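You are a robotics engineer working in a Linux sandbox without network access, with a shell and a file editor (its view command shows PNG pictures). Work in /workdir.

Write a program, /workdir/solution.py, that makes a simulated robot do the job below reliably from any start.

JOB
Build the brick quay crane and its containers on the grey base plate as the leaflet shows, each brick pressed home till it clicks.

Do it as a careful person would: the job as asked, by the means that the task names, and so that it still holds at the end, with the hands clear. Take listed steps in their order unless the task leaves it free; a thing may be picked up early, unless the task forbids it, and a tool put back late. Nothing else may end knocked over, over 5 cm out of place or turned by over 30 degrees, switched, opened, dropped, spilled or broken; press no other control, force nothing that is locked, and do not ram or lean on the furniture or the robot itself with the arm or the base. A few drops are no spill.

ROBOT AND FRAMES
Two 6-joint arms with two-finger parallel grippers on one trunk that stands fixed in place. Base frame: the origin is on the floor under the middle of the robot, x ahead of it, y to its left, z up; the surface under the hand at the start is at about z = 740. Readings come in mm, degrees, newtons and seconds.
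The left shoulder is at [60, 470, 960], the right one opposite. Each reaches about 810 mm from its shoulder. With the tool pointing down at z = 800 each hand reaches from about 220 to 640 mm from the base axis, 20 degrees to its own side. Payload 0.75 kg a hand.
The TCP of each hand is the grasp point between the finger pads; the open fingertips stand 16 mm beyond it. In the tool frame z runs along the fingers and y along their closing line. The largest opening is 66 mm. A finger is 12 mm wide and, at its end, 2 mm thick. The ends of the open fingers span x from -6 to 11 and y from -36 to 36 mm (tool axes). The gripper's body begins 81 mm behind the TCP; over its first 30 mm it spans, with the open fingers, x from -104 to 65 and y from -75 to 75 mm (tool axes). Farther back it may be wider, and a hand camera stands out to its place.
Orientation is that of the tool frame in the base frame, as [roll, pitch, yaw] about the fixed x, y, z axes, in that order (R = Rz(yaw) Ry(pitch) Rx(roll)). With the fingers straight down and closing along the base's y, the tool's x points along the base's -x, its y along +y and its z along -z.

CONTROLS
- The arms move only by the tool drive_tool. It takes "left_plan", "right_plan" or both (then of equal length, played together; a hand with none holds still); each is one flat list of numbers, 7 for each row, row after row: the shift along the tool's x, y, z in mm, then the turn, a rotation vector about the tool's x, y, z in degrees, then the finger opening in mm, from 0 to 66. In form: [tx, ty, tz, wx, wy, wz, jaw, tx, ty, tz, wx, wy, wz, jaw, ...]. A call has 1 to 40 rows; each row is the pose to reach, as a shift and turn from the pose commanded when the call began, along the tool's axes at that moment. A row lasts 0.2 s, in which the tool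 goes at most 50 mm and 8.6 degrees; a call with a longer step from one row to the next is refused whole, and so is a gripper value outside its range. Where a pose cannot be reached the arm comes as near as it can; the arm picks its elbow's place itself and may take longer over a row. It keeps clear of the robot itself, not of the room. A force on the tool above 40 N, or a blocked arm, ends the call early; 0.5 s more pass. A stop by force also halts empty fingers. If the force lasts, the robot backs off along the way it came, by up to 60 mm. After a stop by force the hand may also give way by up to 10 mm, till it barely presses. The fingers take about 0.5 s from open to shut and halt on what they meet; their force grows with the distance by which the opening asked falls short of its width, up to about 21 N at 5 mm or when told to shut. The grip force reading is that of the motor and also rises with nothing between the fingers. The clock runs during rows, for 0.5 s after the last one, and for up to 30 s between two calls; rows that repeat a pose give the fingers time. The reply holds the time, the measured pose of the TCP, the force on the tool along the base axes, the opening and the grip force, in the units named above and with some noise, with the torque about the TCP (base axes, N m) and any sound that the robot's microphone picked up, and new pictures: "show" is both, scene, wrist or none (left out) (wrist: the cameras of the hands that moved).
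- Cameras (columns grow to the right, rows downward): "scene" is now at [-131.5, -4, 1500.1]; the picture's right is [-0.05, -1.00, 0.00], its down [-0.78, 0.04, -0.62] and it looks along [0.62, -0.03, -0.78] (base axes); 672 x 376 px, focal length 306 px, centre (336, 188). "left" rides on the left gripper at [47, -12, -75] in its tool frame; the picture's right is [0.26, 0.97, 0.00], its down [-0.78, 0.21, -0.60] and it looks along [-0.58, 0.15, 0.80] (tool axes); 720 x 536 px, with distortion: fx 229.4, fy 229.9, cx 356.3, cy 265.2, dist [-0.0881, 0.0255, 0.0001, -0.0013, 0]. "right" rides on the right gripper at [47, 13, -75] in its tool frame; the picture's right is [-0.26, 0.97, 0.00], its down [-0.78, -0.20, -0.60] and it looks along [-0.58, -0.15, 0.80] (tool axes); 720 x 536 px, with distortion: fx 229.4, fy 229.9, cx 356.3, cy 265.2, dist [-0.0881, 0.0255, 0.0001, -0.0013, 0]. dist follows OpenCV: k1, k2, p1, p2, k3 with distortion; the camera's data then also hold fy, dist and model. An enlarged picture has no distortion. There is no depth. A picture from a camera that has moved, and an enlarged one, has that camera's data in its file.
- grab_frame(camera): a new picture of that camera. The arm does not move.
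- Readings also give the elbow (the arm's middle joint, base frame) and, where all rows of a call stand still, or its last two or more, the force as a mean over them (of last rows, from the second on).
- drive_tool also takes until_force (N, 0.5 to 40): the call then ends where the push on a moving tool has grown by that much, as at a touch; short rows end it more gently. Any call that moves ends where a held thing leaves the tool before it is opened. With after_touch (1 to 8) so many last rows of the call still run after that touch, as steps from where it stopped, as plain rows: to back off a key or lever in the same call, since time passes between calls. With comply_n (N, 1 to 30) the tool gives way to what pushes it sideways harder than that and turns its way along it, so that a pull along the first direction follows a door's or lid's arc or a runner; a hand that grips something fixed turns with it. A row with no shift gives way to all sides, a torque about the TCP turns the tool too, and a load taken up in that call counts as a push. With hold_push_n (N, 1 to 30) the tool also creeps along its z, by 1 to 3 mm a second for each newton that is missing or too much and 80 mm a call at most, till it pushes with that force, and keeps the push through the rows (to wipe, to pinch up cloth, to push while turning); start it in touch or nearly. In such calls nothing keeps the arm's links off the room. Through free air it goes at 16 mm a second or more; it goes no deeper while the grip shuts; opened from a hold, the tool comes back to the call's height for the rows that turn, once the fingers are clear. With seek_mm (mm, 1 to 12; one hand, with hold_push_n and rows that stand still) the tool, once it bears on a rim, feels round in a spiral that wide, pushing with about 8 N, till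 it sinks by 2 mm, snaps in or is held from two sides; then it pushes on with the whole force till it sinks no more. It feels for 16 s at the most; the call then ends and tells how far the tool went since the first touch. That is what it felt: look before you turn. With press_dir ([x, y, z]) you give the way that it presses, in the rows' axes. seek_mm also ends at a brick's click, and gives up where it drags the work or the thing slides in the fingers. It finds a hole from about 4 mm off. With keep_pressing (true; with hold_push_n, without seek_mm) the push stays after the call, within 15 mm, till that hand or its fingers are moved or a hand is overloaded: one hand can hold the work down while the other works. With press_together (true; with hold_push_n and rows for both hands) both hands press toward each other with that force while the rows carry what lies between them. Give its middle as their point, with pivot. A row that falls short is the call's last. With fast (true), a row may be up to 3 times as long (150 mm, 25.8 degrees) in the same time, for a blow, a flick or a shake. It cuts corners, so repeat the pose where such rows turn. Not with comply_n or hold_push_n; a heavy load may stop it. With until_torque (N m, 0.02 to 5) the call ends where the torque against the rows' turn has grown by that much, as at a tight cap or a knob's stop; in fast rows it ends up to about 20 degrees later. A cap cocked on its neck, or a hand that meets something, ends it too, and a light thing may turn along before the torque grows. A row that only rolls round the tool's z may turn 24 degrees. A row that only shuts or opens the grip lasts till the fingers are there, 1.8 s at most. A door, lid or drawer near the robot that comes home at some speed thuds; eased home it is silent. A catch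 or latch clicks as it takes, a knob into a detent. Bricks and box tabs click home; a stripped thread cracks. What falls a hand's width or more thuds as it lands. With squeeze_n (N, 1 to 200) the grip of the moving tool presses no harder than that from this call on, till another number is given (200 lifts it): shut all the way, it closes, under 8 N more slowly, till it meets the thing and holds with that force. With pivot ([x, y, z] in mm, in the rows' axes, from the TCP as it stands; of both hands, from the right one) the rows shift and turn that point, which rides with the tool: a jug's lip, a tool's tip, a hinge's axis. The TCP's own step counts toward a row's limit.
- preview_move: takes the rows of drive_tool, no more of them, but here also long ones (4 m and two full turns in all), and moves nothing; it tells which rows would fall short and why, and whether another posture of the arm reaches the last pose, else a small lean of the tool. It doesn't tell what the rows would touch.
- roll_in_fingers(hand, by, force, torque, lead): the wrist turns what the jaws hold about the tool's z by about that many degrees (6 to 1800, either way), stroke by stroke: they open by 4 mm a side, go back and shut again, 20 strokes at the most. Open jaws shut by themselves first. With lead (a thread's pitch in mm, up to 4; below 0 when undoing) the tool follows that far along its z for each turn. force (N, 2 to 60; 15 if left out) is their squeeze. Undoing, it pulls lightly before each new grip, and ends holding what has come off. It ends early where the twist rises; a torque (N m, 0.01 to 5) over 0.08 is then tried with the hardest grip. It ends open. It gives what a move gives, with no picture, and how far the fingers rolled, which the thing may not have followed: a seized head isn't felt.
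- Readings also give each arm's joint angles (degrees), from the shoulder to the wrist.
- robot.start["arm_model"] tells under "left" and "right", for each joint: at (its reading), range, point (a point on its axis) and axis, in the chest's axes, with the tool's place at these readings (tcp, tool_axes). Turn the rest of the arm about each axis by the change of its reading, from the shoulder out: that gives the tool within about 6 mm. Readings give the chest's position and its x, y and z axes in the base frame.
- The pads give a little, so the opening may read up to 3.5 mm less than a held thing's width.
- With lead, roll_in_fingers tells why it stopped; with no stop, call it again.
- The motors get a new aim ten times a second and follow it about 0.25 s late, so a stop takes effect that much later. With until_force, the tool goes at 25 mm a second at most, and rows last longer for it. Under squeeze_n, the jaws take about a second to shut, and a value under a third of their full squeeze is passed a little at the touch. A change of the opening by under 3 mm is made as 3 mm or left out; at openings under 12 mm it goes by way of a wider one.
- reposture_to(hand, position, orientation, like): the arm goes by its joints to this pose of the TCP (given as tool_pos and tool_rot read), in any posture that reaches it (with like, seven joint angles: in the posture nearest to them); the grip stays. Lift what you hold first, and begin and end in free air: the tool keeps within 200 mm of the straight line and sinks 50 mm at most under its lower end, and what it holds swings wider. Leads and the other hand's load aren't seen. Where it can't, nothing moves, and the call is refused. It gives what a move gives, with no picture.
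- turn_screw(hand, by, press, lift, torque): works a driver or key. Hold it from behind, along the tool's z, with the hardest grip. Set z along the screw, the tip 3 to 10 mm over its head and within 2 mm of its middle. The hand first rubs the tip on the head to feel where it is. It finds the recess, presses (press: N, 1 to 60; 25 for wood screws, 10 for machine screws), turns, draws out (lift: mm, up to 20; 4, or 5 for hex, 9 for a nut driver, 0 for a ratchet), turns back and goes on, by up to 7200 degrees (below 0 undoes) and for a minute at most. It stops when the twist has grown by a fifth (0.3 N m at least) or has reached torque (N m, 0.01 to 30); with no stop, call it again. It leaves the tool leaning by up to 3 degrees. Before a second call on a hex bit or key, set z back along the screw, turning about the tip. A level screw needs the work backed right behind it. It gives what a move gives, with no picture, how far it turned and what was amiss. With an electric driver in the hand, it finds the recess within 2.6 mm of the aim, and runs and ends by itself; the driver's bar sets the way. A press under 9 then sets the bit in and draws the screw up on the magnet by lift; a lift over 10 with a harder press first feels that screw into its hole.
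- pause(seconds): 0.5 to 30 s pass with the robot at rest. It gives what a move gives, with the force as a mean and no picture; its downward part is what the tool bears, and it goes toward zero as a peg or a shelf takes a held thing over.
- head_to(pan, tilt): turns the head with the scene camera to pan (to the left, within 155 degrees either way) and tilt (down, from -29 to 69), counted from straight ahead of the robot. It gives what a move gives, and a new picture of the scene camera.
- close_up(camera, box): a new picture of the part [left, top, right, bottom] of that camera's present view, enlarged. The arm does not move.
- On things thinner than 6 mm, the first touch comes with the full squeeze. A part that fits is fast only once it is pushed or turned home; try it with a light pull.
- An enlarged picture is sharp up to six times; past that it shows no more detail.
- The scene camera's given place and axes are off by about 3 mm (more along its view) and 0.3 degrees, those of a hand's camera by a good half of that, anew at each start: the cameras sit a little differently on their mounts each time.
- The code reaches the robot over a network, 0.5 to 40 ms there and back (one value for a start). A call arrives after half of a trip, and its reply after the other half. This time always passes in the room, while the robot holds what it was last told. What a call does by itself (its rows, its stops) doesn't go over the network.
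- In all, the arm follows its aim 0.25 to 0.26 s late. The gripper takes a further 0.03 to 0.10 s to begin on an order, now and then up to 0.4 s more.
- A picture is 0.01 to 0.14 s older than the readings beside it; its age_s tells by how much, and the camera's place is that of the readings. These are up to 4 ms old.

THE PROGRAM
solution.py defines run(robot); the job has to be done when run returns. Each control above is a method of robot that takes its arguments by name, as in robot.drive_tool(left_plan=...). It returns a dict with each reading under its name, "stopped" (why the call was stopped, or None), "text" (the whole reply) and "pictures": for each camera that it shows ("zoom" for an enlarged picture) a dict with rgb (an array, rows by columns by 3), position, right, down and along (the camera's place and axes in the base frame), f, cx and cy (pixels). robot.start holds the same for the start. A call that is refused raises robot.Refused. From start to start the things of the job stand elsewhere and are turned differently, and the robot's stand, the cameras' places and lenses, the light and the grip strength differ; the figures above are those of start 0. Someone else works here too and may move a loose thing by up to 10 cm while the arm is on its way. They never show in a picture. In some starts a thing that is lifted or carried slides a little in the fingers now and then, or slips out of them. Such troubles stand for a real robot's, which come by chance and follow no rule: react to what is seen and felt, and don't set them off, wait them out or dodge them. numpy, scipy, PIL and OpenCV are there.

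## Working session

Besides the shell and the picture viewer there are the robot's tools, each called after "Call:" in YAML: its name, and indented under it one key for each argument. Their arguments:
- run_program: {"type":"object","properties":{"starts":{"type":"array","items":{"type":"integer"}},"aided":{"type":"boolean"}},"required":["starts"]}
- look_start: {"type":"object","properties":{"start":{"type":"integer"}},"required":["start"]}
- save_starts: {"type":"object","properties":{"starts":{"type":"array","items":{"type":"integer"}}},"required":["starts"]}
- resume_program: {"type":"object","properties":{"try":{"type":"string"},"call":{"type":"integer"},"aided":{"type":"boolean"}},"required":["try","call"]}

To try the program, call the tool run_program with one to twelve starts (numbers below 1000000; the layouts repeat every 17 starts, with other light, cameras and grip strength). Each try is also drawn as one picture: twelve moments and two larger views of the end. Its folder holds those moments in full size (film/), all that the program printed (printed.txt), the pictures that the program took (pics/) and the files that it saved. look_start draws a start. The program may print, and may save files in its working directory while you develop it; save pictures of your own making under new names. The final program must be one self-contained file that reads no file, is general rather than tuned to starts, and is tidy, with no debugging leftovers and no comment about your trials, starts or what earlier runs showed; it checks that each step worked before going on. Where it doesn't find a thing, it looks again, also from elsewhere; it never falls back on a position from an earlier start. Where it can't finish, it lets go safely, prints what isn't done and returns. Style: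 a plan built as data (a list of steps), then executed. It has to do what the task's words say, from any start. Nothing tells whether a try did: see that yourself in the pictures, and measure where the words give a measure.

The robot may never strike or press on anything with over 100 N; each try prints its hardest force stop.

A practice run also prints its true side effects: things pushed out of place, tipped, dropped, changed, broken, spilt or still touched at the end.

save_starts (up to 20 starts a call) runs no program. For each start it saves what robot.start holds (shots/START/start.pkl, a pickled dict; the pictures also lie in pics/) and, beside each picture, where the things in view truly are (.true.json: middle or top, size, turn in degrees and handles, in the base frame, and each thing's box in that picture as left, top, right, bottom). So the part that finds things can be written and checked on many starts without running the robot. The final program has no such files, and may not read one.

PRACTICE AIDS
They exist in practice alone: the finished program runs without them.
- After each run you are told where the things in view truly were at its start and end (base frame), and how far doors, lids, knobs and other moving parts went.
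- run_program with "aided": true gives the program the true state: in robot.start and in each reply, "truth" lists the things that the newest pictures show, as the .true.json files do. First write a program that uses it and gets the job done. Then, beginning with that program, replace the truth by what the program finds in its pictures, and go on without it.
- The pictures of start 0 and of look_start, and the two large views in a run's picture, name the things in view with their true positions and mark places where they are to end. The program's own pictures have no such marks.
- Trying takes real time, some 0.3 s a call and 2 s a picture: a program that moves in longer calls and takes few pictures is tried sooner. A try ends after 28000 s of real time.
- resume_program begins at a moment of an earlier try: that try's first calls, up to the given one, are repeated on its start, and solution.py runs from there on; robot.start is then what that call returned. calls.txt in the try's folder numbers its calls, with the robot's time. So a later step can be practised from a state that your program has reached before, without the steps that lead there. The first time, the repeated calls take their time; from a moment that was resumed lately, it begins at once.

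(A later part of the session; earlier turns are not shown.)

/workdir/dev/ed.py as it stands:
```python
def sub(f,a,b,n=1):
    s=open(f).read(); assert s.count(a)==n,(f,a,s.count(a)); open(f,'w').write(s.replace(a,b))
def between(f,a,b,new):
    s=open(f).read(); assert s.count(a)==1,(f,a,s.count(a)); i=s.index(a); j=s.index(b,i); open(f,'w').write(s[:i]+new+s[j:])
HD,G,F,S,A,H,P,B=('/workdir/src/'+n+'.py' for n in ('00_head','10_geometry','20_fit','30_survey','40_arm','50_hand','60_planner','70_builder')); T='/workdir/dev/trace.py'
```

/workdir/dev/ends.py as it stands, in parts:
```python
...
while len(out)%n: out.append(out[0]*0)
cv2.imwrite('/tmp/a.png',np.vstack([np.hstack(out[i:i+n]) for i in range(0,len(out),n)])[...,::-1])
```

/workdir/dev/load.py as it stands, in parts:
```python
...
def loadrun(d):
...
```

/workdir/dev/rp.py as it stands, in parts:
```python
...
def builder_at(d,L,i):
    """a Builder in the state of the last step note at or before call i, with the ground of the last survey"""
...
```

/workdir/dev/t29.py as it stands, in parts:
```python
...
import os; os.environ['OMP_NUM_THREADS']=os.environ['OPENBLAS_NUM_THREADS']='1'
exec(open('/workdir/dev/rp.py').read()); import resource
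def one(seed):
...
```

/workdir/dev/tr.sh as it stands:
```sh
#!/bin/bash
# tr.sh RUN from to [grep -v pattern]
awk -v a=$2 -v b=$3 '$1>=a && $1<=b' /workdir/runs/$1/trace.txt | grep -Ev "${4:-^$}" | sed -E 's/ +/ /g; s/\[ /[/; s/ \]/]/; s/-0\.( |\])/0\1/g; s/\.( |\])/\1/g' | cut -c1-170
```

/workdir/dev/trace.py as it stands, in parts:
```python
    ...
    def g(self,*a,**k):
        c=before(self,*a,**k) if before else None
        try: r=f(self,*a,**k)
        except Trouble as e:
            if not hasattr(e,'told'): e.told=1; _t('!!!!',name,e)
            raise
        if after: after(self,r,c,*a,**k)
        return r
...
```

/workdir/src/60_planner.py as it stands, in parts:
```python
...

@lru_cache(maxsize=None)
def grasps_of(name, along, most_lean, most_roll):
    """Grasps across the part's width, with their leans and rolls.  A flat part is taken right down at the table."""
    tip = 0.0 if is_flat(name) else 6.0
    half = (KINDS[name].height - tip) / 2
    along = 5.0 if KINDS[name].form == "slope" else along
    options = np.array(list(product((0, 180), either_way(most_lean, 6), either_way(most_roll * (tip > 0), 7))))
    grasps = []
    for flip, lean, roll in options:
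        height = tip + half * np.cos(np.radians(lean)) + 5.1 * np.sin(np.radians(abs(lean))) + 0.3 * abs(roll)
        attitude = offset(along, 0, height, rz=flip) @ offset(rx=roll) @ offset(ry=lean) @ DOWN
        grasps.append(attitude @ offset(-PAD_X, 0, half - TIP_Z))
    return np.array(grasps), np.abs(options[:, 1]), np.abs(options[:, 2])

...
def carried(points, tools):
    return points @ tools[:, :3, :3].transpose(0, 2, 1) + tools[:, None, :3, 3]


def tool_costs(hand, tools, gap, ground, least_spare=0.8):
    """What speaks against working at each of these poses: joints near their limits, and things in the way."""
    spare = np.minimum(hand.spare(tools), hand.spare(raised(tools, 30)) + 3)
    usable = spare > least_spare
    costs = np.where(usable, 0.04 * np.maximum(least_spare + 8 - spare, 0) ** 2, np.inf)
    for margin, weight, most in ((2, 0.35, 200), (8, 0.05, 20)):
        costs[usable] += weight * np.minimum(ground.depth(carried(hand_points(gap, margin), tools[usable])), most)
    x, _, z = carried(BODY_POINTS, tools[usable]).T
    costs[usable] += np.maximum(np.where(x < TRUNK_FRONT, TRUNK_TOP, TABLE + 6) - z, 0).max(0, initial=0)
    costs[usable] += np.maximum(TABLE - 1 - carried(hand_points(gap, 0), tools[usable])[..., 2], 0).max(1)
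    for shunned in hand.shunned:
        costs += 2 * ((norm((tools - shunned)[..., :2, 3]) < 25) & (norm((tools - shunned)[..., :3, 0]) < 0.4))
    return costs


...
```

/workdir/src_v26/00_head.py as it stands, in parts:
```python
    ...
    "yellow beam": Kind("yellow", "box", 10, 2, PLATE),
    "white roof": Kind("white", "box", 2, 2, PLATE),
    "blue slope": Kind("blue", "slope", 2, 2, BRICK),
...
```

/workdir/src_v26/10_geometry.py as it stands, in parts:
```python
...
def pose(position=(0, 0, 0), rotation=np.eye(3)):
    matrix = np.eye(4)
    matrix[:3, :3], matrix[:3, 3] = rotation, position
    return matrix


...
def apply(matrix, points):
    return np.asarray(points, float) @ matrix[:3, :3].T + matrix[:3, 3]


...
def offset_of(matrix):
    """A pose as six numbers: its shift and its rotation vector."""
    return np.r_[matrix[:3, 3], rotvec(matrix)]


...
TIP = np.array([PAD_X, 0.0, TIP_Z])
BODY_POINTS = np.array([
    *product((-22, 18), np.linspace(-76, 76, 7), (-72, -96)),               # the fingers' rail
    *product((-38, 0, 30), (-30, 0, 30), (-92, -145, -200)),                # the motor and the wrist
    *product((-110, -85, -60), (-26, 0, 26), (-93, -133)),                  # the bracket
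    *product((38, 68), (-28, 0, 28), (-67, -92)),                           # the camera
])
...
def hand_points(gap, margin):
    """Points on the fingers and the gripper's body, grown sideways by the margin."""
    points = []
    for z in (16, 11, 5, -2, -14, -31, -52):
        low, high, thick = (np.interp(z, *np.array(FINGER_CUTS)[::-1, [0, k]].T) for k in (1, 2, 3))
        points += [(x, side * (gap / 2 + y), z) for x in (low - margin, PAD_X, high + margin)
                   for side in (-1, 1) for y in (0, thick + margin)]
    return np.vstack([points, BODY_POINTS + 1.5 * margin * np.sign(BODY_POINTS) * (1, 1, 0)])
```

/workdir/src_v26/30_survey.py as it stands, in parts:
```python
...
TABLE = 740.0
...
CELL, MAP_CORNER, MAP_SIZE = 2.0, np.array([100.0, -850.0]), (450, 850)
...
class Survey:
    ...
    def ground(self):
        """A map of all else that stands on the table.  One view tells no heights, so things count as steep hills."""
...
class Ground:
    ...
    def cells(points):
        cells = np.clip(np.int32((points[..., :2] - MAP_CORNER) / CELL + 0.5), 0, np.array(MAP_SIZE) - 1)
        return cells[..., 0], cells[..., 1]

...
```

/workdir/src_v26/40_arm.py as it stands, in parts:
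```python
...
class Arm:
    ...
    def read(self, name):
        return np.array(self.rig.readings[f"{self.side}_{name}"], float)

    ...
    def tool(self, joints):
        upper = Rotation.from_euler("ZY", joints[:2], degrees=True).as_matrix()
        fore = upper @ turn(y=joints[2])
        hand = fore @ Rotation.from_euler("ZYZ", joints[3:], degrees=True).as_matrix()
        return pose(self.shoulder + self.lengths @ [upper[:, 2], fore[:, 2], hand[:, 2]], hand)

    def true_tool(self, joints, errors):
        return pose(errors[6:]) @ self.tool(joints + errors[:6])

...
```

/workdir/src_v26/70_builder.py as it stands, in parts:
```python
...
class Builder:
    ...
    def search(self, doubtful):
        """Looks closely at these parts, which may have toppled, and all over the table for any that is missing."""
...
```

```bash
cd /workdir && cat > /tmp/q1.py <<'EOF'
exec(open('/workdir/dev/rp.py').read())
d='027_start6'; L=loadrun(d); b=builder_at(d,L,719)
part=[p for p in b.loose if p.name=='white roof'][0]; g=b.ground(part); h=b.hands[1]
e=L[720]; n=e['notes']['descend']; tool=h.true_tool(n['goal'],h.errors); print(tool); print('plate',offset_of(b.plate), 'part', offset_of(part.pose))
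print('cost',tool_costs(h,tool[None],48,g))
for m in (2,8):
    P=apply(tool,hand_points(48,m)); hh=g.heights[g.cells(P)]; dep=TABLE+hh-P[:,2]
    for p,q,x in zip(hand_points(48,m),P,dep):
        if x>-15 and q[2]>770: print(m,p,q,x)
im=cv2.applyColorMap(np.uint8(np.clip(g.heights*2,0,255)),cv2.COLORMAP_JET); S=6
im=cv2.resize(im,None,fx=S,fy=S,interpolation=cv2.INTER_NEAREST)
for p in apply(tool,hand_points(48,2)):
    c=((p[:2]-MAP_CORNER)/CELL+.5)*S; cv2.circle(im,(int(c[1]),int(c[0])),3,(255,255,255),-1)
    if p[2]<850 and p[2]>800: cv2.putText(im,'%d'%(p[2]-740),(int(c[1]),int(c[0])),0,.4,(255,255,255))
c=np.int32(((part.pose[:2,3]-MAP_CORNER)/CELL+.5)*S); cv2.imwrite('/tmp/a.png',im[c[0]-400:c[0]+400,c[1]-600:c[1]+400])
EOF
python3 /tmp/q1.py
```

```text
[[  0.5   -0.86  -0.   340.76]
 [ -0.86  -0.5    0.    -5.88]
 [ -0.     0.    -1.   756.21]
 [  0.     0.     0.     1.  ]]
plate [ 341.12 -135.22  740.      0.      0.    -77.54] part [343.5   -9.19 740.     0.     0.    30.35]
cost [5.67]
2 [ 71.   0. -67.] [376.46 -67.27 823.2 ] 10.401954737901178
2 [ 71.   0. -92.] [376.47 -67.27 848.2 ] -14.598044144652363
2 [ 71.  31. -67.] [349.66 -82.85 823.21] 10.394837386432414
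2 [ 71.  31. -92.] [349.67 -82.85 848.21] -14.605161496121013
8 [ 50.   0. -67.] [365.91 -49.11 823.2 ] 10.397932635515645
8 [ 50.   0. -92.] [365.91 -49.12 848.2 ] -14.602066247037897
```

View /tmp/a.png

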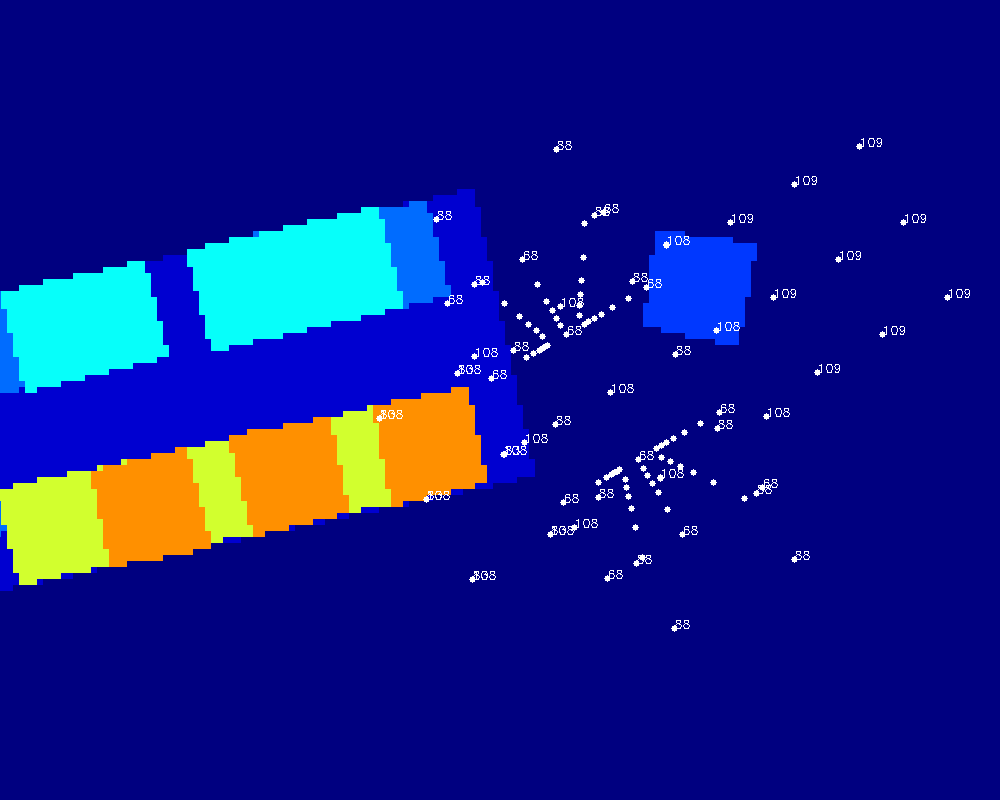

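```bash
cd /workdir && cat > /tmp/q2.py <<'EOF'
import re,glob,numpy as np
rows=[]
for f in sorted(glob.glob('/workdir/runs/02[23467]*/trace.txt')):
    cur=None; v=[]
    for l in open(f):
        if ' pick ' in l and '!!!!' not in l: cur=l; k=0
        elif 'grip' in l or '!!!!' in l: cur=None
        elif 'descend miss' in l and cur and not any(s in cur for s in ('beam','roof')):
            m=re.search(r'miss \[(.*)\] Fz (\S+)',l); z=float(m.group(1).split()[2]); F=float(m.group(2)); k+=1
            v.append((z,F,k,l.split()[0],cur))
    F=np.array([x[1] for x in v]); z=np.array([x[0] for x in v])
    print(f.split('/')[-2],len(v),'Fz med %.1f max %.1f'%(np.median(F),F.max()),'z %.1f..%.1f'%(z.min(),z.max()),'again',sum(x[2]>1 for x in v),[(x[3],x[0],x[1]) for x in v if x[1]>8][:5])
EOF
python3 /tmp/q2.py
```

```text
022_start31 26 Fz med 3.1 max 5.2 z -1.6..2.0 again 5 []
022_start35 25 Fz med 3.1 max 6.0 z -1.7..2.3 again 2 []
022_start38 28 Fz med 3.4 max 4.9 z -3.5..1.7 again 3 []
022_start41 29 Fz med 3.3 max 7.5 z -3.4..1.7 again 3 []
022_start43 23 Fz med 3.3 max 8.5 z -1.5..1.6 again 3 [('524', -0.9, 8.5)]
022_start44 30 Fz med 3.5 max 5.5 z -1.6..2.3 again 6 []
022_start45 22 Fz med 3.2 max 29.1 z -3.5..12.2 again 2 [('26', 12.2, 29.1)]
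022_start49 24 Fz med 3.3 max 10.5 z -0.9..12.6 again 3 [('169', 12.6, 10.5)]
023_start14 23 Fz med 3.1 max 4.0 z -1.7..1.2 again 2 []
023_start51 27 Fz med 3.0 max 5.3 z -1.8..1.3 again 4 []
023_start53 24 Fz med 3.1 max 4.6 z -1.3..1.7 again 3 []
023_start54 25 Fz med 3.1 max 4.7 z -1.5..0.8 again 2 []
023_start55 28 Fz med 3.2 max 4.8 z -1.9..1.7 again 4 []
023_start56 23 Fz med 3.1 max 4.8 z -1.6..1.5 again 2 []
023_start57 27 Fz med 3.2 max 5.2 z -2.4..2.2 again 6 []
023_start59 29 Fz med 3.3 max 5.7 z -1.5..1.3 again 7 []
023_start61 27 Fz med 3.4 max 6.2 z -1.4..2.8 again 3 []
023_start63 26 Fz med 3.0 max 4.2 z -1.1..1.3 again 4 []
023_start64 27 Fz med 3.3 max 4.9 z -2.2..1.8 again 5 []
023_start67 23 Fz med 2.9 max 3.9 z -1.9..1.4 again 3 []
024_start100 22 Fz med 3.1 max 5.7 z -1.6..0.9 again 1 []
024_start101 25 Fz med 3.3 max 4.6 z -3.6..1.0 again 4 []
024_start102 3 Fz med 3.5 max 3.5 z -1.3..1.1 again 0 []
024_start103 4 Fz med 3.0 max 3.6 z -0.9..0.5 again 0 []
024_start104 22 Fz med 3.0 max 4.3 z -2.1..1.1 again 0 []
024_start105 27 Fz med 3.1 max 4.9 z -1.1..1.6 again 4 []
024_start106 28 Fz med 3.3 max 5.3 z -5.5..1.3 again 4 []
024_start107 21 Fz med 3.3 max 4.8 z -1.2..1.4 again 1 []
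024_start108 26 Fz med 3.2 max 4.6 z -1.5..2.3 again 5 []
024_start109 29 Fz med 3.2 max 5.4 z -2.3..1.9 again 4 []
024_start110 23 Fz med 3.3 max 4.3 z -2.3..1.2 again 1 []
024_start111 24 Fz med 3.2 max 7.3 z -1.5..1.5 again 4 []
026_start101 28 Fz med 3.2 max 4.9 z -2.5..2.3 again 3 []
026_start102 27 Fz med 3.0 max 5.2 z -1.1..2.1 again 4 []
026_start103 26 Fz med 3.1 max 5.1 z -1.1..1.4 again 4 []
026_start106 27 Fz med 3.1 max 4.0 z -1.3..2.2 again 3 []
026_start112 26 Fz med 3.2 max 6.0 z -1.4..1.6 again 2 []
026_start113 22 Fz med 2.9 max 7.0 z -2.6..1.8 again 3 []
026_start114 23 Fz med 3.3 max 4.2 z -1.8..1.5 again 2 []
026_start115 23 Fz med 3.1 max 4.0 z -1.7..1.6 again 1 []
027_start0 25 Fz med 3.4 max 9.4 z -5.6..6.8 again 8 [('317', -5.6, 9.4)]
027_start1 25 Fz med 3.4 max 6.2 z -2.3..1.9 again 2 []
027_start12 32 Fz med 2.9 max 4.3 z -1.6..1.7 again 3 []
027_start2 5 Fz med 3.4 max 3.6 z -1.2..1.2 again 1 []
027_start3 34 Fz med 3.2 max 8.8 z -1.9..2.0 again 4 [('132', 1.8, 8.8)]
027_start5 35 Fz med 3.1 max 6.0 z -1.6..1.6 again 2 []
027_start6 29 Fz med 3.0 max 5.5 z -1.3..1.6 again 3 []
027_start8 31 Fz med 3.1 max 31.1 z -1.4..21.3 again 8 [('205', 15.7, 23.4), ('207', 18.2, 29.1), ('209', 21.3, 31.1), ('211', 19.7, 29.1)]
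```

```bash
cd /workdir && dev/tr.sh 022_start45 20 42; echo; dev/tr.sh 022_start49 163 185; echo; dev/tr.sh 027_start8 195 225
```

```text
 22 calibrate right
 22 locate 0.79 2316 [0.3 0 0.2 -0.2 0 0.2]
 22 locate 0.81 307 [-0.1 0.7 0.1 -0.1 0 0]
 22 locate 0.73 222 [0.3 0.4 0 0.1 0 0.5]
 22 locate 0.79 111 [-0.1 -0.6 0 0 0 -4.6]
 22 locate 0.71 251 [0.1 0.4 -0.1 0 0 -0.2]
 22 locate 0.73 108 [-0.4 -0.5 -0.1 0 0 4.9]
 22 locate 0.74 229 [-0.3 -0.7 0.1 0.1 0 0.1]
 22 locate 0.77 259 [0.2 -0.5 0 0 0.1 0.2]
 22 locate 0.78 134 [-0.3 -0.5 0 0 0.1 -0.5]
 22 locate 0.00 0 [0 0 0 0 0 0]
 22 locate 0.49 259 [-0.5 -0.2 -0.1 0 0 1.3]
 22 locate 0.82 361 [-0.1 -0.2 0.1 -0.2 0 0.2]
 22 locate 0.86 151 [0.2 0.2 0.2 -0.1 0 -0.1]
 22 locate 0.00 0 [0 0 0 0 0 0]
 22 locate 0.73 2147 [1.3 0.4 0.1 0 -0.3 0.1]
 22 locate 0.79 144 [0.1 -0.3 0 0 -0.1 0.2]
 22 locate 0.76 431 [0.2 -0.5 -0.2 0 -0.1 0.1]
 22 locate 0.82 1775 [0.1 0.2 0.4 0.1 0 0.1]
 22 locate 0.77 238 [0 -0.2 0.1 0 0 -0.3]
 22 locate 0.74 108 [0.4 0.3 -0.1 0 0 -26.7]
 22 calibrated [-0.5 -0.1 0.1 1.2 -2.2 2.3 -12.1 0.3 0] mount [-0.5 1.7 1 ]
 22 pick right red 2x4 [297.2 -249.3 131.1] lean 0 roll 0 twist -0 open 48 cost 0.0
 25 locate 0.73 381 [0.5 0 0 0 -0.2 0]
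 26 descend miss [7.7 5.1 12.2] Fz 29.10
 27 locate 0.00 0 [0 0 0 0 0 0]
 27 !!!! pick the red 2x4 is not where it was
 36 survey plate [396.6 -272.2 -89.9] loose 19 built 0
 36 == STEP 0 red 2x4 t=76
 36 pick right red 2x4 [291.5 -206.8 132.5] lean 0 roll 0 twist -0 open 48 cost 0.0
 38 locate 0.70 381 [0.3 0.2 0 0 -0.2 0.1]
 39 descend miss [0.8 -0.6 0.5] Fz 2.70
 40 locate 0.74 375 [-0.3 0.1 0 -0.1 -0.2 0]
 41 grip 30.40

 164 put [300.3 38.1 59.6]
 164 pick right green 2x4 [300.3 38.1 -120.4] lean 0 roll 0 twist -0 open 48 cost 0.0
 168 locate 0.85 344 [1 0.2 -0.9 -0.1 -0.2 0]
 169 descend miss [2.4 6 12.6] Fz 10.50
 170 locate 0.00 0 [0 0 0 0 0 0]
 170 !!!! pick the green 2x4 is not where it was
 180 survey plate [406.9 -172.6 -89] loose 14 built 5
 180 == STEP 5 green 2x4 t=325
 180 pick right green 2x4 [301.1 17.1 -120.9] lean 0 roll 0 twist -0 open 48 cost 0.3
 182 locate 0.86 381 [0.8 0.8 -0.8 0 -0.1 -0.2]
 183 descend miss [-0.4 -1.5 -0.3] Fz 3.20
 184 locate 0.77 376 [-0.6 -0.1 -0.9 0 -0.2 0.1]
 185 descend miss [0.3 0.7 -0.3] Fz 1.60

 196 load 0.71 47 [-0.1 0 0 0 0.2 0] gap 14.80 over 133.2
 197 descend miss [0 -0.5 0] Fz 5.80
 199 put [500.1 -350.9 -1.7]
 199 search ['black bollard'] missing []
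 199 inspect black bollard [500.1 -350.9]
 201 leads 4
 202 make_out 0.85 62 [500.5 -351.9 746] tilt 81.93 levels 1
 202 inspected False [500.5 -351.9 746] tilt 81.93
 202 pick right black bollard [500.5 -351.9 -39.4] lean -50 roll 0 twist -15 open 29 cost 3.1
 204 stray 0.92 59 [-0.3 0.6 0.1 -0.3 3.2 0]
 205 descend miss [8.8 -0.3 15.7] Fz 23.40
 206 stray 0.85 59 [-0.1 0 0.5 -0.1 1.6 0]
 207 descend miss [11 0 18.2] Fz 29.10
 208 stray 0.83 48 [-0.4 0.3 -0.1 0.5 2 0]
 209 descend miss [12.4 -0.3 21.3] Fz 31.10
 210 stray 0.87 50 [0 -0.1 0.2 0 -0.3 0]
 211 descend miss [12.4 -0.5 19.7] Fz 29.10
 212 stray 0.81 52 [-0.4 0.3 0 0.1 0.5 0]
 212 !!!! pick the fingers do not get down beside the black bollard
 222 survey plate [447.4 -117.2 -88.8] loose 17 built 2
 222 search ['black bollard'] missing []
 222 inspect black bollard [494 -361.9]
```

```bash
cd /workdir && for s in 0 1 2 3 5 6 8 12; do echo "--$s"; grep -E 'DROP|make_out|inspected (True|False)' runs/027_start$s/trace.txt | grep -B1 -E 'DROP|inspected' | grep -v -E '^--|inspected' | awk '/DROP/{print "   ",$0;next}{print}' | sed -E 's/ +/ /g' | cut -c1-90; done | head -150
```

```text
--0
 114 DROP black 2x2 [460. -30.3 788.8]
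 142 make_out 0.55 200 [469.2 5.5 763.4] tilt 148.59 levels 2
 180 make_out 0.52 250 [470.8 23.7 753.7] tilt 68.89 levels 2
 211 make_out 0.93 191 [319.4 145.2 763.2] tilt 179.94 levels 1
 233 make_out 0.72 94 [ 413.5 -347.7 753.7] tilt 94.60 levels 1
 251 make_out 0.70 89 [ 412.4 -347.7 755.7] tilt 89.89 levels 1
 346 DROP black 2x2 [ 427.8 -125.4 797.7]
 418 make_out 0.61 94 [514.5 438.7 769.3] tilt 90.17 levels 1
 548 make_out 0.83 253 [ 428.6 -125.9 750.3] tilt 0.21 levels 1
 564 make_out 0.60 259 [ 421.5 -338.5 739.2] tilt 0.98 levels 1
 647 DROP yellow 2x2 [408.3 -36.4 821.9]
 674 make_out 0.57 113 [425.7 -60.3 765.7] tilt 89.92 levels 1
 713 make_out 0.52 118 [426.9 -60.7 765.6] tilt 90.05 levels 1
 745 make_out 0.58 122 [427.2 -60.7 761.6] tilt 90.77 levels 1
 788 make_out 0.53 122 [426.7 -60.3 765.6] tilt 90.16 levels 1
 818 make_out 0.55 114 [426.7 -60.7 765.7] tilt 89.95 levels 1
 863 make_out 0.56 116 [429.2 -58.5 765.7] tilt 90.10 levels 1
--1
 55 DROP blue 2x4 [ 426.3 -232.4 796. ]
 68 make_out 0.70 401 [ 426.6 -233.3 740.4] tilt 0.64 levels 1
 290 DROP yellow 2x2 [ 441.8 -101.2 824.4]
 303 make_out 0.73 116 [ 515.7 -135.5 755.7] tilt 90.04 levels 1
 320 make_out 0.78 111 [ 362.7 -308.9 755.9] tilt 90.13 levels 1
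 338 make_out 0.84 259 [318.4 78.3 740.1] tilt 0.33 levels 1
 372 DROP yellow 2x2 [ 490.5 -217.9 822.9]
 392 make_out 0.88 93 [ 422.8 -194.9 757.4] tilt 88.23 levels 1
 411 make_out 0.94 229 [339.2 99.6 740.1] tilt 0.17 levels 1
 460 DROP yellow 2x2 [439.8 -99.1 826.4]
 473 make_out 0.52 104 [479.3 -29.2 756.8] tilt 86.14 levels 2
 498 make_out 0.49 121 [473.5 -31.9 756.7] tilt 90.64 levels 2
 512 make_out 0.55 89 [492.4 -40.2 758.1] tilt 89.09 levels 2
 540 make_out 0.55 107 [474.6 -48.4 762.8] tilt 77.53 levels 2
 562 make_out 0.52 100 [480.8 -28.3 757. ] tilt 86.55 levels 2
 589 make_out 0.53 103 [480.6 -27.5 756.8] tilt 82.90 levels 2
--2
 79 DROP black bollard [385.1 -60.5 787.3]
 165 make_out 0.51 68 [322.1 384.2 759.9] tilt 93.62 levels 1
 263 make_out 0.57 62 [524.2 434.4 747.7] tilt 90.01 levels 1
--3
 37 make_out 0.80 401 [ 576.7 -326.5 739.8] tilt 0.40 levels 1
 99 DROP black bollard [ 428.7 -223.2 785.5]
 112 make_out 0.91 61 [ 527.4 -281.3 745.1] tilt 87.58 levels 1
 129 make_out 0.85 64 [ 520.2 -293. 745.2] tilt 81.06 levels 1
 145 make_out 0.84 108 [ 522.8 -303.4 740.5] tilt 3.54 levels 1
 178 DROP black 2x2 [449.6 -91.3 788.4]
 191 make_out 0.90 202 [515.4 -74.6 763.1] tilt 179.88 levels 1
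 209 make_out 0.68 128 [ 539. -352.2 755.9] tilt 89.44 levels 1
 225 make_out 0.71 259 [ 543.1 -362.8 739.2] tilt 7.37 levels 1
 240 make_out 0.65 234 [ 539. -359.9 740. ] tilt 0.21 levels 1
 464 DROP yellow 2x2 [320.8 -61.7 814.9]
 477 make_out 0.91 229 [328.3 -68.7 740.6] tilt 0.40 levels 1
 646 DROP clear 2x2 [ 491.6 -198. 861.9]
 675 make_out 0.58 259 [ 473.8 -218.2 739.9] tilt 0.36 levels 2
 817 DROP black drum [ 429.4 -125. 873.6]
 844 make_out 0.73 130 [ 406.8 -113.5 761.1] tilt 77.92 levels 2
--5
 108 DROP black 2x2 [432.5 -5.2 799.8]
 122 make_out 0.69 259 [433.1 -5.2 749.8] tilt 0.31 levels 1
 137 make_out 0.75 259 [ 382.1 -319.4 742.2] tilt 1.07 levels 1
 211 DROP green 2x4 [330.8 14. 801.3]
 224 make_out 0.94 370 [332.5 84.9 763.3] tilt 179.93 levels 1
 241 make_out 0.71 119 [484.5 109.3 773. ] tilt 93.07 levels 1
 260 make_out 0.71 401 [ 341.7 -321. 739.9] tilt 0.43 levels 1
 386 DROP yellow 2x2 [ 534.2 -314.3 807.2]
 400 make_out 0.78 229 [ 518.6 -324.8 739.6] tilt 0.08 levels 1
 434 DROP yellow 2x2 [487.3 -92.8 809.3]
 447 make_out 0.80 137 [468.4 -87.4 755.7] tilt 90.11 levels 1
 462 make_out 0.79 115 [ 439.8 -289.3 755.7] tilt 90.01 levels 1
 479 make_out 0.86 259 [ 441.5 -299.1 740. ] tilt 0.10 levels 1
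 686 DROP blue slope [299.4 -26.7 856.9]
 700 make_out 0.84 231 [295.6 -69.5 755.1] tilt 141.44 levels 1
 718 make_out 0.82 209 [317.6 140.3 755.3] tilt 141.25 levels 1
 736 make_out 0.86 155 [320.8 101. 740.1] tilt 0.09 levels 1
--6
 32 DROP red 2x4 [ 375.8 -149.4 788.6]
 45 make_out 0.81 401 [ 376.4 -149.6 751.1] tilt 0.28 levels 2
 60 make_out 0.83 401 [ 421.4 -440.6 739.7] tilt 0.66 levels 1
 156 DROP black 2x2 [360.1 -63.9 789.9]
 183 make_out 0.74 259 [358.5 -63.4 749.8] tilt 0.22 levels 1
 198 make_out 0.74 259 [442.4 -60.6 739.3] tilt 4.45 levels 1
 216 make_out 0.68 229 [441.4 -59.4 740. ] tilt 0.27 levels 1
 249 DROP black 2x2 [ 375.8 -134.9 788.8]
 262 make_out 0.69 229 [ 378.1 -135.7 749.8] tilt 6.98 levels 2
 281 make_out 0.67 229 [441. -59.9 739.8] tilt 0.83 levels 1
 393 DROP yellow 2x2 [ 378.1 -160.1 821.8]
 420 make_out 0.95 210 [ 371.8 -100.9 773.5] tilt 179.93 levels 2
 438 make_out 0.76 96 [ 406.5 -309.9 759.3] tilt 89.28 levels 1
 457 make_out 0.89 259 [ 402.5 -320.1 740.9] tilt 0.94 levels 1
 704 DROP white roof [354.8 -4.6 810.2]
 718 make_out 0.93 215 [343.5 -9.2 740.2] tilt 0.03 levels 1
 794 make_out 0.90 238 [ 339.6 -297.5 740.4] tilt 0.93 levels 1
 826 make_out 0.50 238 [ 358. -145.3 749.9] tilt 8.23 levels 2
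 852 make_out 0.93 215 [ 321.1 -469.3 740.2] tilt 1.27 levels 1
--8
 33 DROP red 2x4 [ 443. -163.8 800.1]
 63 make_out 0.79 401 [ 444.8 -166.1 750. ] tilt 0.53 levels 1
 80 make_out 0.74 401 [ 480.3 -360.2 740.4] tilt 0.16 levels 1
 143 DROP black bollard [ 428. -107. 788.5]
 174 make_out 0.82 189 [ 332.5 -252.5 740.2] tilt 0.22 levels 1
 183 make_out 0.78 71 [ 424. -109.2 753.3] tilt 91.23 levels 1
 202 make_out 0.85 62 [ 500.5 -351.9 746. ] tilt 81.93 levels 1
 233 make_out 0.90 65 [ 500.3 -352.7 745.1] tilt 84.37 levels 1
 250 make_out 0.85 104 [ 503.1 -359.4 741.7] tilt 6.68 levels 1
 267 make_out 0.87 104 [ 504.2 -361.4 742.9] tilt 6.82 levels 1
 282 make_out 0.83 111 [ 502.8 -361.6 736.8] tilt 7.11 levels 1
 299 make_out 0.83 111 [ 501.2 -361.6 736.3] tilt 3.70 levels 1
 317 make_out 0.87 109 [ 501. -361. 739.9] tilt 0.22 levels 1
 442 DROP green 2x4 [378.4 -67. 804.6]
 477 make_out 0.89 431 [374.9 -70.4 755.9] tilt 27.70 levels 1
 498 make_out 0.90 340 [400.5 138.9 740.4] tilt 0.15 levels 1
 564 DROP white 2x3 [ 400.5 -141.7 812.5]
 788 make_out 0.66 81 [452.3 546.1 754.5] tilt 64.47 levels 1
--12
 55 DROP blue 2x4 [ 340.1 -231.4 797.9]
 68 make_out 0.72 401 [ 341.3 -227.9 740.3] tilt 0.37 levels 1
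 128 DROP black bollard [321. -68.4 788.9]
 141 make_out 0.76 105 [341.8 -75.5 740.8] tilt 2.12 levels 1
 446 make_out 0.83 106 [ 364.8 -240.2 742. ] tilt 5.71 levels 1
 462 make_out 0.83 105 [ 363.7 -239.4 743.2] tilt 5.56 levels 1
 480 make_out 0.83 105 [ 363.9 -241.4 743.3] tilt 5.25 levels 1
 498 make_out 0.84 105 [ 363.4 -239.9 743.5] tilt 4.91 levels 1
 516 make_out 0.82 107 [ 365. -240.8 742.9] tilt 6.98 levels 1
 534 make_out 0.82 106 [ 363.8 -240.9 742.3] tilt 4.70 levels 1
 552 make_out 0.82 106 [ 366.3 -239.8 742.7] tilt 4.64 levels 1
 572 make_out 0.83 105 [ 364.3 -242.1 742.6] tilt 5.81 levels 1
 590 make_out 0.83 105 [ 363.5 -240.6 743.1] tilt 4.94 levels 1
 608 make_out 0.83 105 [ 364.7 -240.1 743.4] tilt 5.22 levels 1
 626 make_out 0.84 105 [ 364.6 -239.2 743.4] tilt 5.41 levels 1
 638 make_out 0.83 105 [ 364.2 -239.1 742.4] tilt 4.69 levels 1
 656 make_out 0.83 105 [ 364.1 -240.5 743.5] tilt 5.26 levels 1
 674 make_out 0.83 105 [ 363.4 -240.1 743.8] tilt 4.62 levels 1
 692 make_out 0.83 106 [ 364.5 -239.6 743.3] tilt 5.50 levels 1
 712 make_out 0.82 104 [ 364.7 -240.3 743.4] tilt 5.52 levels 1
 730 make_out 0.82 106 [ 364.8 -239.9 743.2] tilt 6.15 levels 1
 748 make_out 0.82 105 [ 364.4 -240. 743.3] tilt 5.21 levels 1
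 766 make_out 0.82 105 [ 363. -239.3 742.9] tilt 4.28 levels 1
 784 make_out 0.82 105 [ 363. -241.4 742.6] tilt 5.87 levels 1
 800 make_out 0.83 105 [ 364.3 -239.2 742.7] tilt 6.08 levels 1
 818 make_out 0.82 107 [ 363.9 -240.7 742.4] tilt 3.53 levels 1
```

```bash
cd /workdir && cat dev/t28.py dev/t28b.py dev/drops.py | cut -c1-260
```

```text
# whole inspect() on the far pictures of the drop dataset (zoom emulated); all leads are fitted and listed
exec(open('/workdir/dev/drops.py').read())
from multiprocessing import Pool
GR={}; OFF={}
for s in D:
    if s['run'] not in GR:
        e=[e for e in s['L'] if 'survey' in e['notes']][0]; v=Survey(survey_pic(s['L'],e['i'])); N=e['notes']['survey']
        v.set_aside(shape_of('base plate'),N['plate'])
        for n,p in N['loose']: v.set_aside(shape_of(n),p)
        GR[s['run']]=v.ground()
        t=[t for x in s['L'][:12] for t in x.get('truth',[]) if 'base plate' in t['name']][0]; OFF[s['run']]=(N['plate'][:3,3]-t['centre'])*(1,1,0)
class HV:
    def set_aside(s,*a): pass
    def ground(s): return s.g
def job(k):
    s=D[k]; e=s['far']; h=hand_at(s['run'],e,e['notes']['far']); p=picof(e); h.exact=p.pose@inverse(h.given_mount); t0=time.time()
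    def look(box=None):
        if box is None: return picof(e)
        z=720/(box[2]-box[0]); f=h.lens.f*z; c=(h.lens.centre-box[:2])*z; sc=f/p.f
        rgb=cv2.warpAffine(p.rgb,np.c_[np.eye(2)*sc,c-sc*p.centre],(720,536),flags=cv2.INTER_CUBIC,borderMode=cv2.BORDER_REPLICATE)
        return Picture(dict(e['cam'],rgb=rgb,f=f,cx=c[0],cy=c[1]))
    h.look=look; b=Builder(h.rig.robot); b.hands=[h]; b.travel=lambda *a:None; h.calibrated=True
    b.plate,b.built,b.loose,b.bare_ground=s['plate'],tuple(PLAN[:s['built']]),[Part(*x) for x in s['loose']],GR[s['run']]; b.head_view=HV(); b.head_view.g=b.bare_ground
    c=np.array(s['truth']['centre'])+OFF[s['run']]; cam=h.camera(p)
    vis=s['known'] and p.shows(p.project(apply(inverse(cam),c)),20) and not finger_shape(66).hides(h.mount[:3,3],apply(inverse(h.pose),[c]),4)[0]
    out=[]; views=[]; L0=Survey.likeness
    def lk(v,name,f):
        l=L0(v,name,f); err=norm(apply(f.pose,(0,0,(KINDS[name].height+4)/2))-c); out.append((f,l,err,tilt_of(f.pose)-s['truth']['tilt'])); return -1
    Survey.likeness=lk; b.inspect(h.pose[:2,3]-(30,0),s['name']); Survey.likeness=L0
    ims=[]
    for f,l,err,dt in out:
        im=cv2.resize(draw(p,[(shape_of(s['name']),inverse(cam)@f.pose,h.screens())],3,crop=1.7,gain=1.2),(240,240)); cv2.putText(im,'%d %s'%(k,s['name']),(3,16),0,.55,(255,255,0),2); cv2.putText(im,'%.2f %.2f e%.0f'%(f.score,l,err),(3,232),0,.55,(255,255,0),2
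    return k,s['name'],vis,[(f.score,f.count,l,err,dt) for f,l,err,dt in out],ims,time.time()-t0
if __name__=='__main__':
    R=Pool(2).map(job,[int(a) for a in sys.argv[1:]] or range(len(D)),1); pickle.dump(R,open('/tmp/t28.pkl','wb'))
import pickle,sys; sys.path.insert(0,'/workdir/dev'); from mont import mont
R=pickle.load(open('/tmp/t28.pkl','rb'))
print('missed',[(r[0],r[1]) for r in R if r[2] and not any(o[3]<6 for o in r[3])],sum(r[2] for r in R))
good=sorted((round(o[0],2),round(o[2],2),r[0]) for r in R for o in r[3] if o[3]<6); print(' '.join('%.2f/%.2f#%d'%g for g in good))
bad=sorted(((o[0],o[2],r[0],im) for r in R for o,im in zip(r[3],r[4]) if o[3]>=6),key=lambda b:-b[0]); print(len(bad),'time',max(r[5] for r in R))
mont([b[3] for b in bad[:32]],8,size=(240,240))
import os; os.environ['OMP_NUM_THREADS']=os.environ['OPENBLAS_NUM_THREADS']='1'
exec(open('/workdir/dev/rp.py').read())
D=[]
for d in sorted(glob.glob('/workdir/runs/025*')):
    d=d.split('/')[-1]; L=loadrun(d)
    for e in L:
        if 'far' in e['notes']: D.append(dict(run=d,far=e,near=[],L=L,**{k:e['notes']['far'][k] for k in ('name','mode','over','at','truth','plate','built','loose')}))
        if 'near' in e['notes']: D[-1]['near'].append(e)
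for k,s in enumerate(D):
    s['k']=k; t=s['truth']; s['known']=NAMES.get(t['name'])==s['name'] or (s['name']=='black drum' and t['name']=='black round brick')
    s['dist']=norm(np.array(t['centre'][:2])-s['at'][:2,3])
```

```bash
cd /workdir && dev/tr.sh 027_start12 126 200 'locate|load' ; echo ...; dev/tr.sh 027_start12 420 470 'locate|load'; python3 dev/see.py x g2 c3 027_start12 141 446 462 027_start8 250 267 317
```

```text
 128 DROP black bollard [321 -68.4 788.9]
 128 !!!! build dropped
 138 survey plate [398.3 -66.3 -94] loose 17 built 2
 138 search ['black bollard'] missing []
 138 inspect black bollard [343.1 -75]
 140 leads 3
 141 make_out 0.76 105 [341.8 -75.5 740.8] tilt 2.12 levels 1
 141 inspected True [341.8 -75.5 740] tilt 0.00
 141 == STEP 2 black bollard t=312
 141 pick right black bollard [341.8 -75.5 149.7] lean 6 roll 0 twist -0 open 32 cost 2.7
 145 descend miss [-0.1 -0.3 -0.4] Fz 1.80
 147 grip 14.50
 149 fit_on right
 154 rel [-1.9 2.6 42.9 0.6 0.3 0.3] miss 3.21
 155 descend miss [-0.8 0.3 0.4] Fz 3.90
 157 rel [-0.1 -1.1 4.5 -0.2 -0.1 -0.2] miss 1.06
 158 descend miss [3.1 2.2 4.3] Fz 12.50
 160 rel [0 0.7 8.5 0.9 0.3 -0.8] miss 0.73
 160 lower [-1.6 0.3 4.6]
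 161 descend miss [0.7 0.3 -0.3] Fz 5.40
 163 rel [0.4 -0.3 3.9 -0.1 0 0.1] miss 0.51
 164 press 10 moved [0.4 0 -0.4] F [-2.6 -2.4 14.8]
 165 press 15 moved [0 0 -0.2] F [ 3.1 1.5 18.5]
 166 press 0 moved [-0.1 0 0.2] F [-5.6 -4.2 3.4]
 168 rel [-1.2 0.4 8.4 -0.2 -0.5 -0.3] miss 1.23
 170 caught False
 171 descend miss [0.4 -0.1 -0.1] Fz 4.80
 173 rel [0.4 0 4.4 -0.1 -0.3 0.3] miss 0.39
 174 descend miss [2.7 3.1 4.3] Fz 14.10
 176 rel [-1.1 0.1 8.4 0.7 0.5 -0.2] miss 1.15
 176 lower [-1.6 0.2 4.5]
 177 descend miss [0.5 0.1 -0.3] Fz 5.60
 179 rel [0.4 -0.1 3.9 0.1 0 0] miss 0.37
 180 press 10 moved [0.2 0.3 -0.3] F [-2.4 -0.6 14.2]
 181 press 15 moved [0.1 0 -0.1] F [ 3.4 1.8 20.7]
 182 press 0 moved [-0.3 -0.1 0.2] F [-3.5 -3.3 0.6]
 184 rel [-1.1 0.1 8.4 0 -0.1 0.1] miss 1.09
 186 caught False
 187 descend miss [0.4 0.6 -0.2] Fz 5.70
 189 rel [-0.2 0.2 4.4 0.1 -0.1 0] miss 0.30
 190 descend miss [2.8 2.3 3.8] Fz 12.40
 192 rel [-0.2 0.1 8.4 0.9 0.5 -0.1] miss 0.20
 192 lower [-1.6 0.2 4.5]
 193 descend miss [1.6 0.3 -0.3] Fz 6.30
 195 rel [0.1 1.1 3.8 -0.1 -0.1 0.4] miss 1.13
 196 descend miss [1.1 0.4 -0.2] Fz 7.10
 198 rel [0.3 -0.4 3.9 0 0.1 -0.4] miss 0.50
 199 press 10 moved [0.3 0.2 -0.1] F [-0.9 -1.3 13.7]
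 200 press 15 moved [0 0 -0.1] F [ 4.1 3.3 18.9]
...
 420 descend miss [2.3 1.7 3.5] Fz 18.50
 422 put [362.3 -238.2 -0.3]
 422 search [] missing []
 422 == STEP 2 black bollard t=727
 422 pick right black bollard [362.3 -238.2 -0.3] lean 0 roll 0 twist -0 open 32 cost 0.0
 425 descend miss [0.7 1.2 -1.6] Fz 2.00
 426 !!!! pick the black bollard is not where it was
 435 survey plate [428.7 -34.3 -86.1] loose 17 built 2
 435 search ['black bollard'] missing []
 435 inspect black bollard [366.1 -238.2]
 443 calibrate right
 443 calibrated [-0.5 0 0 0.4 1.4 -0.6 5.5 3 -0.1] mount [-0.3 0.3 -0.1]
 445 leads 3
 446 make_out 0.83 106 [364.8 -240.2 742] tilt 5.71 levels 1
 446 inspected False [364.8 -240.2 742] tilt 5.71
 446 == STEP 2 black bollard t=779
 446 pick right black bollard [364.8 -240.2 0.7] lean 5 roll -0 twist -60 open 29 cost 2.5
 448 stray 0.67 114 [-1.4 1.8 -0.7 5.5 1.8 0]
 449 descend miss [-0.1 0.9 0] Fz 2.90
 450 stray 0.60 113 [0.3 0.4 1.3 0.5 0.3 0]
 451 grip 14.50
 453 put_down right
 456 descend miss [1.9 1.3 1.6] Fz 8.70
 457 descend miss [1.7 0.9 1.5] Fz 11.10
 459 put [361.7 -239.1 0]
 459 search ['black bollard'] missing []
 459 inspect black bollard [361.7 -239.1]
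 461 leads 3
 462 make_out 0.83 105 [363.7 -239.4 743.2] tilt 5.56 levels 1
 462 inspected False [363.7 -239.4 743.2] tilt 5.56
 462 pick right black bollard [363.7 -239.4 -0.1] lean -5 roll 0 twist -15 open 29 cost 2.5
 465 stray 0.66 114 [-2.6 1.9 -0.4 1.1 4.8 0]
 466 descend miss [1.1 0.4 -0.3] Fz 2.90
 467 stray 0.73 112 [-0.4 0 0.6 -0.1 1.1 0]
 468 grip 14.30
 470 put_down right
```

View /tmp/a.png

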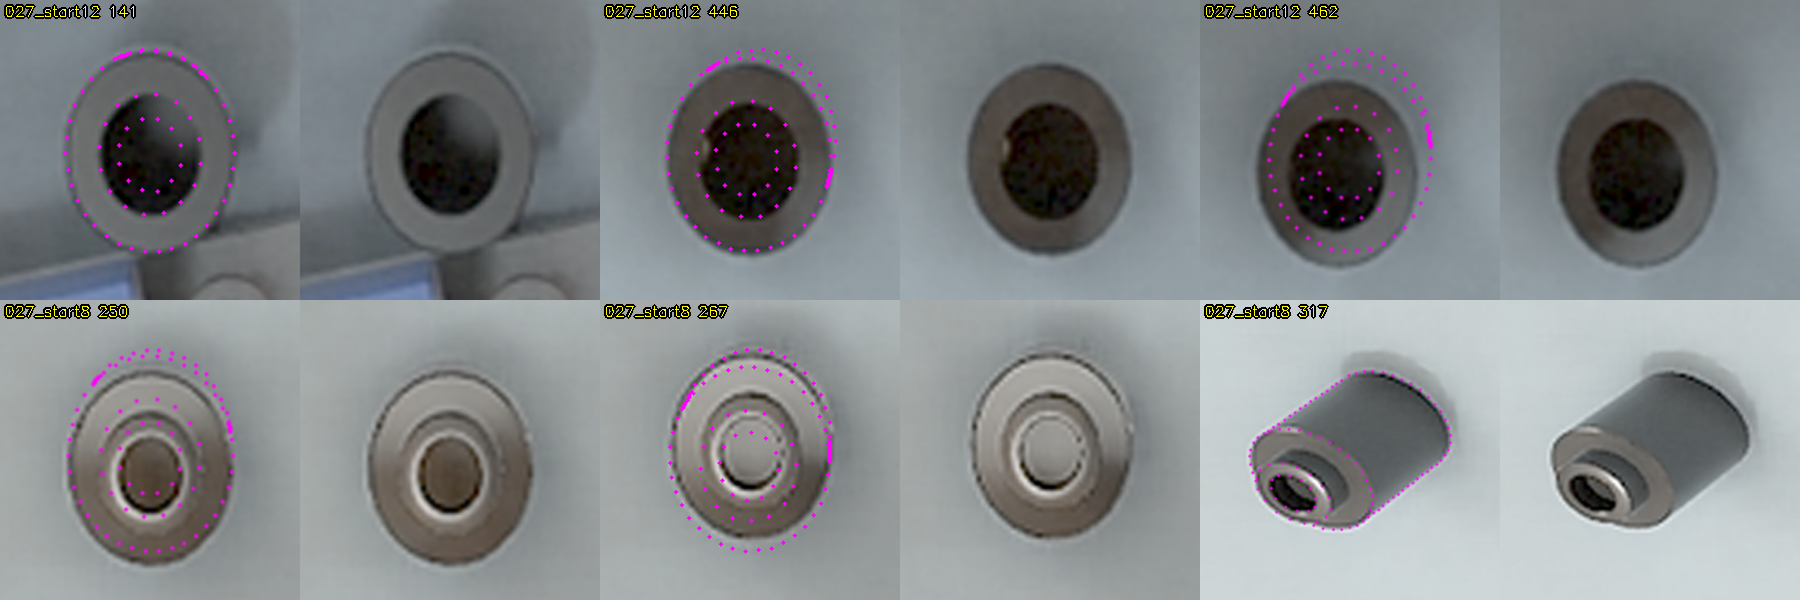

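```bash
cd /workdir && python3 dev/t12.py > /tmp/t12_before.txt; cat > /tmp/e1.py <<'EOF'
exec(open('/workdir/dev/ed.py').read())
between(G,'BODY_POINTS = np.array([','\n\n@lru_cache(maxsize=None)\ndef finger_shape','''BODY_BOXES = (
    ((-22, 18), (-76, 76), (-96, -72)),         # the fingers' rail
    ((-38, 30), (-30, 30), (-200, -92)),        # the motor and the wrist
    ((-110, -50), (-26, 26), (-133, -93)),      # the bracket
    ((38, 68), (-28, 28), (-92, -67)),          # the camera
)
''')
sub(G,'''@lru_cache(maxsize=None)
def hand_points(gap, margin):
    """Points on the fingers and the gripper's body, grown sideways by the margin."""''','''@lru_cache(maxsize=None)
def body_points(margin):
    """Points on the gripper's body, grown by the margin, so close together that no brick fits between them."""
    points = []
    for box in np.array(BODY_BOXES) + (-margin, margin):
        grid = np.array([*product(*(np.linspace(low, high, (high - low) // 22 + 2) for low, high in box))])
        points.append(grid[(grid[..., None] == box).any((1, 2))])
    return np.vstack(points)


@lru_cache(maxsize=None)
def hand_points(gap, margin):
    """Points on the fingers, grown sideways by the margin, and on the gripper's body."""''')
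sub(G,"    return np.vstack([points, BODY_POINTS + 1.5 * margin * np.sign(BODY_POINTS) * (1, 1, 0)])","    return np.vstack([points, body_points(margin + 2)])")
sub(P,"carried(BODY_POINTS, tools[usable])","carried(body_points(0), tools[usable])")
EOF
python3 /tmp/e1.py && python3 dev/t12.py > /tmp/t12_after.txt; paste -d'\n' /tmp/t12_before.txt /tmp/t12_after.txt | cut -c1-330
```

```text
 0 14s R12r7>R R R R-6 L36>R L12 R12 R-6 R R-6 L>R L>R6 R-6 L>R R L-24>R L>R-6 L-12>R R 
 0 41s R12r7>R R R R-6 L36>R L12 R12 R-6 R R-6 L>R L>R6 R-6 L>R R L-24>R L>R-6 L-12>R R 
 1 14s R-6 R L6>R L12 L>R L6 R R-6 R [yellow beam]L-24a>R-6 L36r7(yellow 2x2 7)>R6 R R-6 L>R R L>R L-24r7>R-6 L>R L>R 
 1 39s R-6 R L6>R L12 L>R L6 R R-6 R [yellow beam]L-24a>R-6 L36r7(yellow 2x2 7)>R6 R R-6 L>R R L>R L-24r7>R-6 L>R L>R 
 2 6s R-12 R R6 R-12 R L6 L18r7>R R-12 R [white roof]L24>R-6 R L>R6 R-6 L>R R R L18 L>R L12>R 
 2 16s R-12 R R6 R-12 R L6 L18r7>R R-12 R [white roof]L24>R-6 R L>R6 R6 L>R R R L18 L>R L12>R 
 3 11s R R R R R12 L>R R R R R L-12>R L>R R L6>R R L24>R L30>R L>R R-36>R 
 3 25s R R R R R12 L>R R R R R L-12>R L>R R L6>R R L24>R L30>R L>R R-36>R 
 4 8s R R L24>R6 R-12 R-6 L>R L>R R-12 R-6 R-12 L36r7>R-6 {drag [-21.65 -12.5    0.  ] right 7}L>R R L6>R R L>R L24>R R L>R 
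 4 17s R R L24>R6 R-12 R-6 L>R L>R R-12 R-6 R-12 L-36r7>R-6 {drag [-21.65 -12.5    0.  ] right 7}L>R R L6>R R L>R L24>R R L>R 
 5 14s R R R18 L12 L-36r7>R L6 L>R R-6 R R-6 R-12 L18 [blue slope]L24r7>R-6 L18 R L>R R-6 L18 R12 
 5 32s R R R18 L12 L-30r7(black 2x2 7)>R L6 L>R R-6 R R-6 R-12 L18 [blue slope]L24r7>R-6 L18 R L>R R-6 L18 R18 
 6 7s R R R12 R-6 R12 L-12 R6 R R R L6>R L>R R L>R R L>R R L24>R L>R 
 6 14s R R R12 R-6 R12 L-12 R6 R R R L6>R L>R R L>R R L>R R L24>R L>R 
 7 10s R R L>R R R-12 L6>R R R R L>R L36r7t42(yellow 2x2 19)>R L>R R L>R R R-12 L-48r14(blue slope 10)>R L>R L>R 
 7 21s R R L>R R6 R-12 L6>R R R R L>R L36r7t42(yellow 2x2 19)>R L>R R L>R R R-12 L-48r14(blue slope 10)>R L>R L>R 
 8 11s R R R R-6 L>R L>R L36>R R-6 R R-6 L-18r7>R L24a>R [black drum]R12r7>R-6 R18 R L>R R R R12 
 8 23s R R R R-6 L>R L>R L36>R R-6 R R-6 L-18r7>R L24a>R [black drum]R12r7>R-6 R18 R L>R R R R12 
 9 9s R R L>R R L>R R R R R R R R6 R R R R R-6 R18(black drum 3) L-54r7(orange lamp 12)>R 
 9 17s R R L>R R L>R R R R R R R R6 R R R R R-6 R18(black drum 3) L-54r7(orange lamp 12)>R 
10 11s L-42r7t42(red 2x4 11)>L R L-42r7>R L6 R-12 L L>R L6 R12 R>L6 R-18 L18 R18>L6 L18 R42>R6 L>R6 L12 L18 L>R6 
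10 26s L-42r7t42(red 2x4 12)>L R L-42r7(black bollard 7)>R L6 R-12 L L>R L6 R12 R>L6 R-18 L-18 R18>L6 L18 R42>R6 L>R6 L12 L18 L>R6 
11 9s R R R R R L-12r7>R R R R R R R R R-54r7(red 2x2 13)>R R R R R R 
11 18s R R R R R L-12r7>R R R R R R R R R-54r7(red 2x2 16)>R R R R R R 
12 21s R R L>R L12 R L12 R18r7>R R-6 R R-6 L-12>R L18 R-6 L18 R12 R R-18 L>R R 
12 49s R R L>R L12 R L12 R18r7>R R-6 R R-6 L-12>R L18 R-6 L18 R12 R R-18 L>R R 
13 7s R24>R R R R R12 L6 L12>R R R R L-18>R L12a>R R L>R R R6 L12 R12 L>R 
13 14s R24>R R R R R12 L6 L12>R R R R L-18>R L12a>R R L>R R R6 L12 R12 L>R 
14 7s R R L30>R R R12 R L>R R R R L>R L12>R R L36r7>R R12 R-18 R R R 
14 16s R R L30>R R R12 R L>R R R R L>R L12>R R L36r7>R R12 R-18 R R R 
15 18s R R R R R L>R R-48r7(white 2x3 7)>R R R R R18(yellow 2x2 3) R12 R L>R R R R6 L>R R 
15 36s R R R R R L>R R42r7(white 2x3 7)>R R R6 R R18(yellow 2x2 3) R12 R L>R R R R6 L>R R 
16 9s R R R R R L18 L>R R R R R-12 L>R R R12 R R-12 Lr7>R R R-36>R 
16 19s R R R R R L18 L>R R R R R-12 L>R R R12 R R-12 Lr7>R R-6 R-36>R 
```

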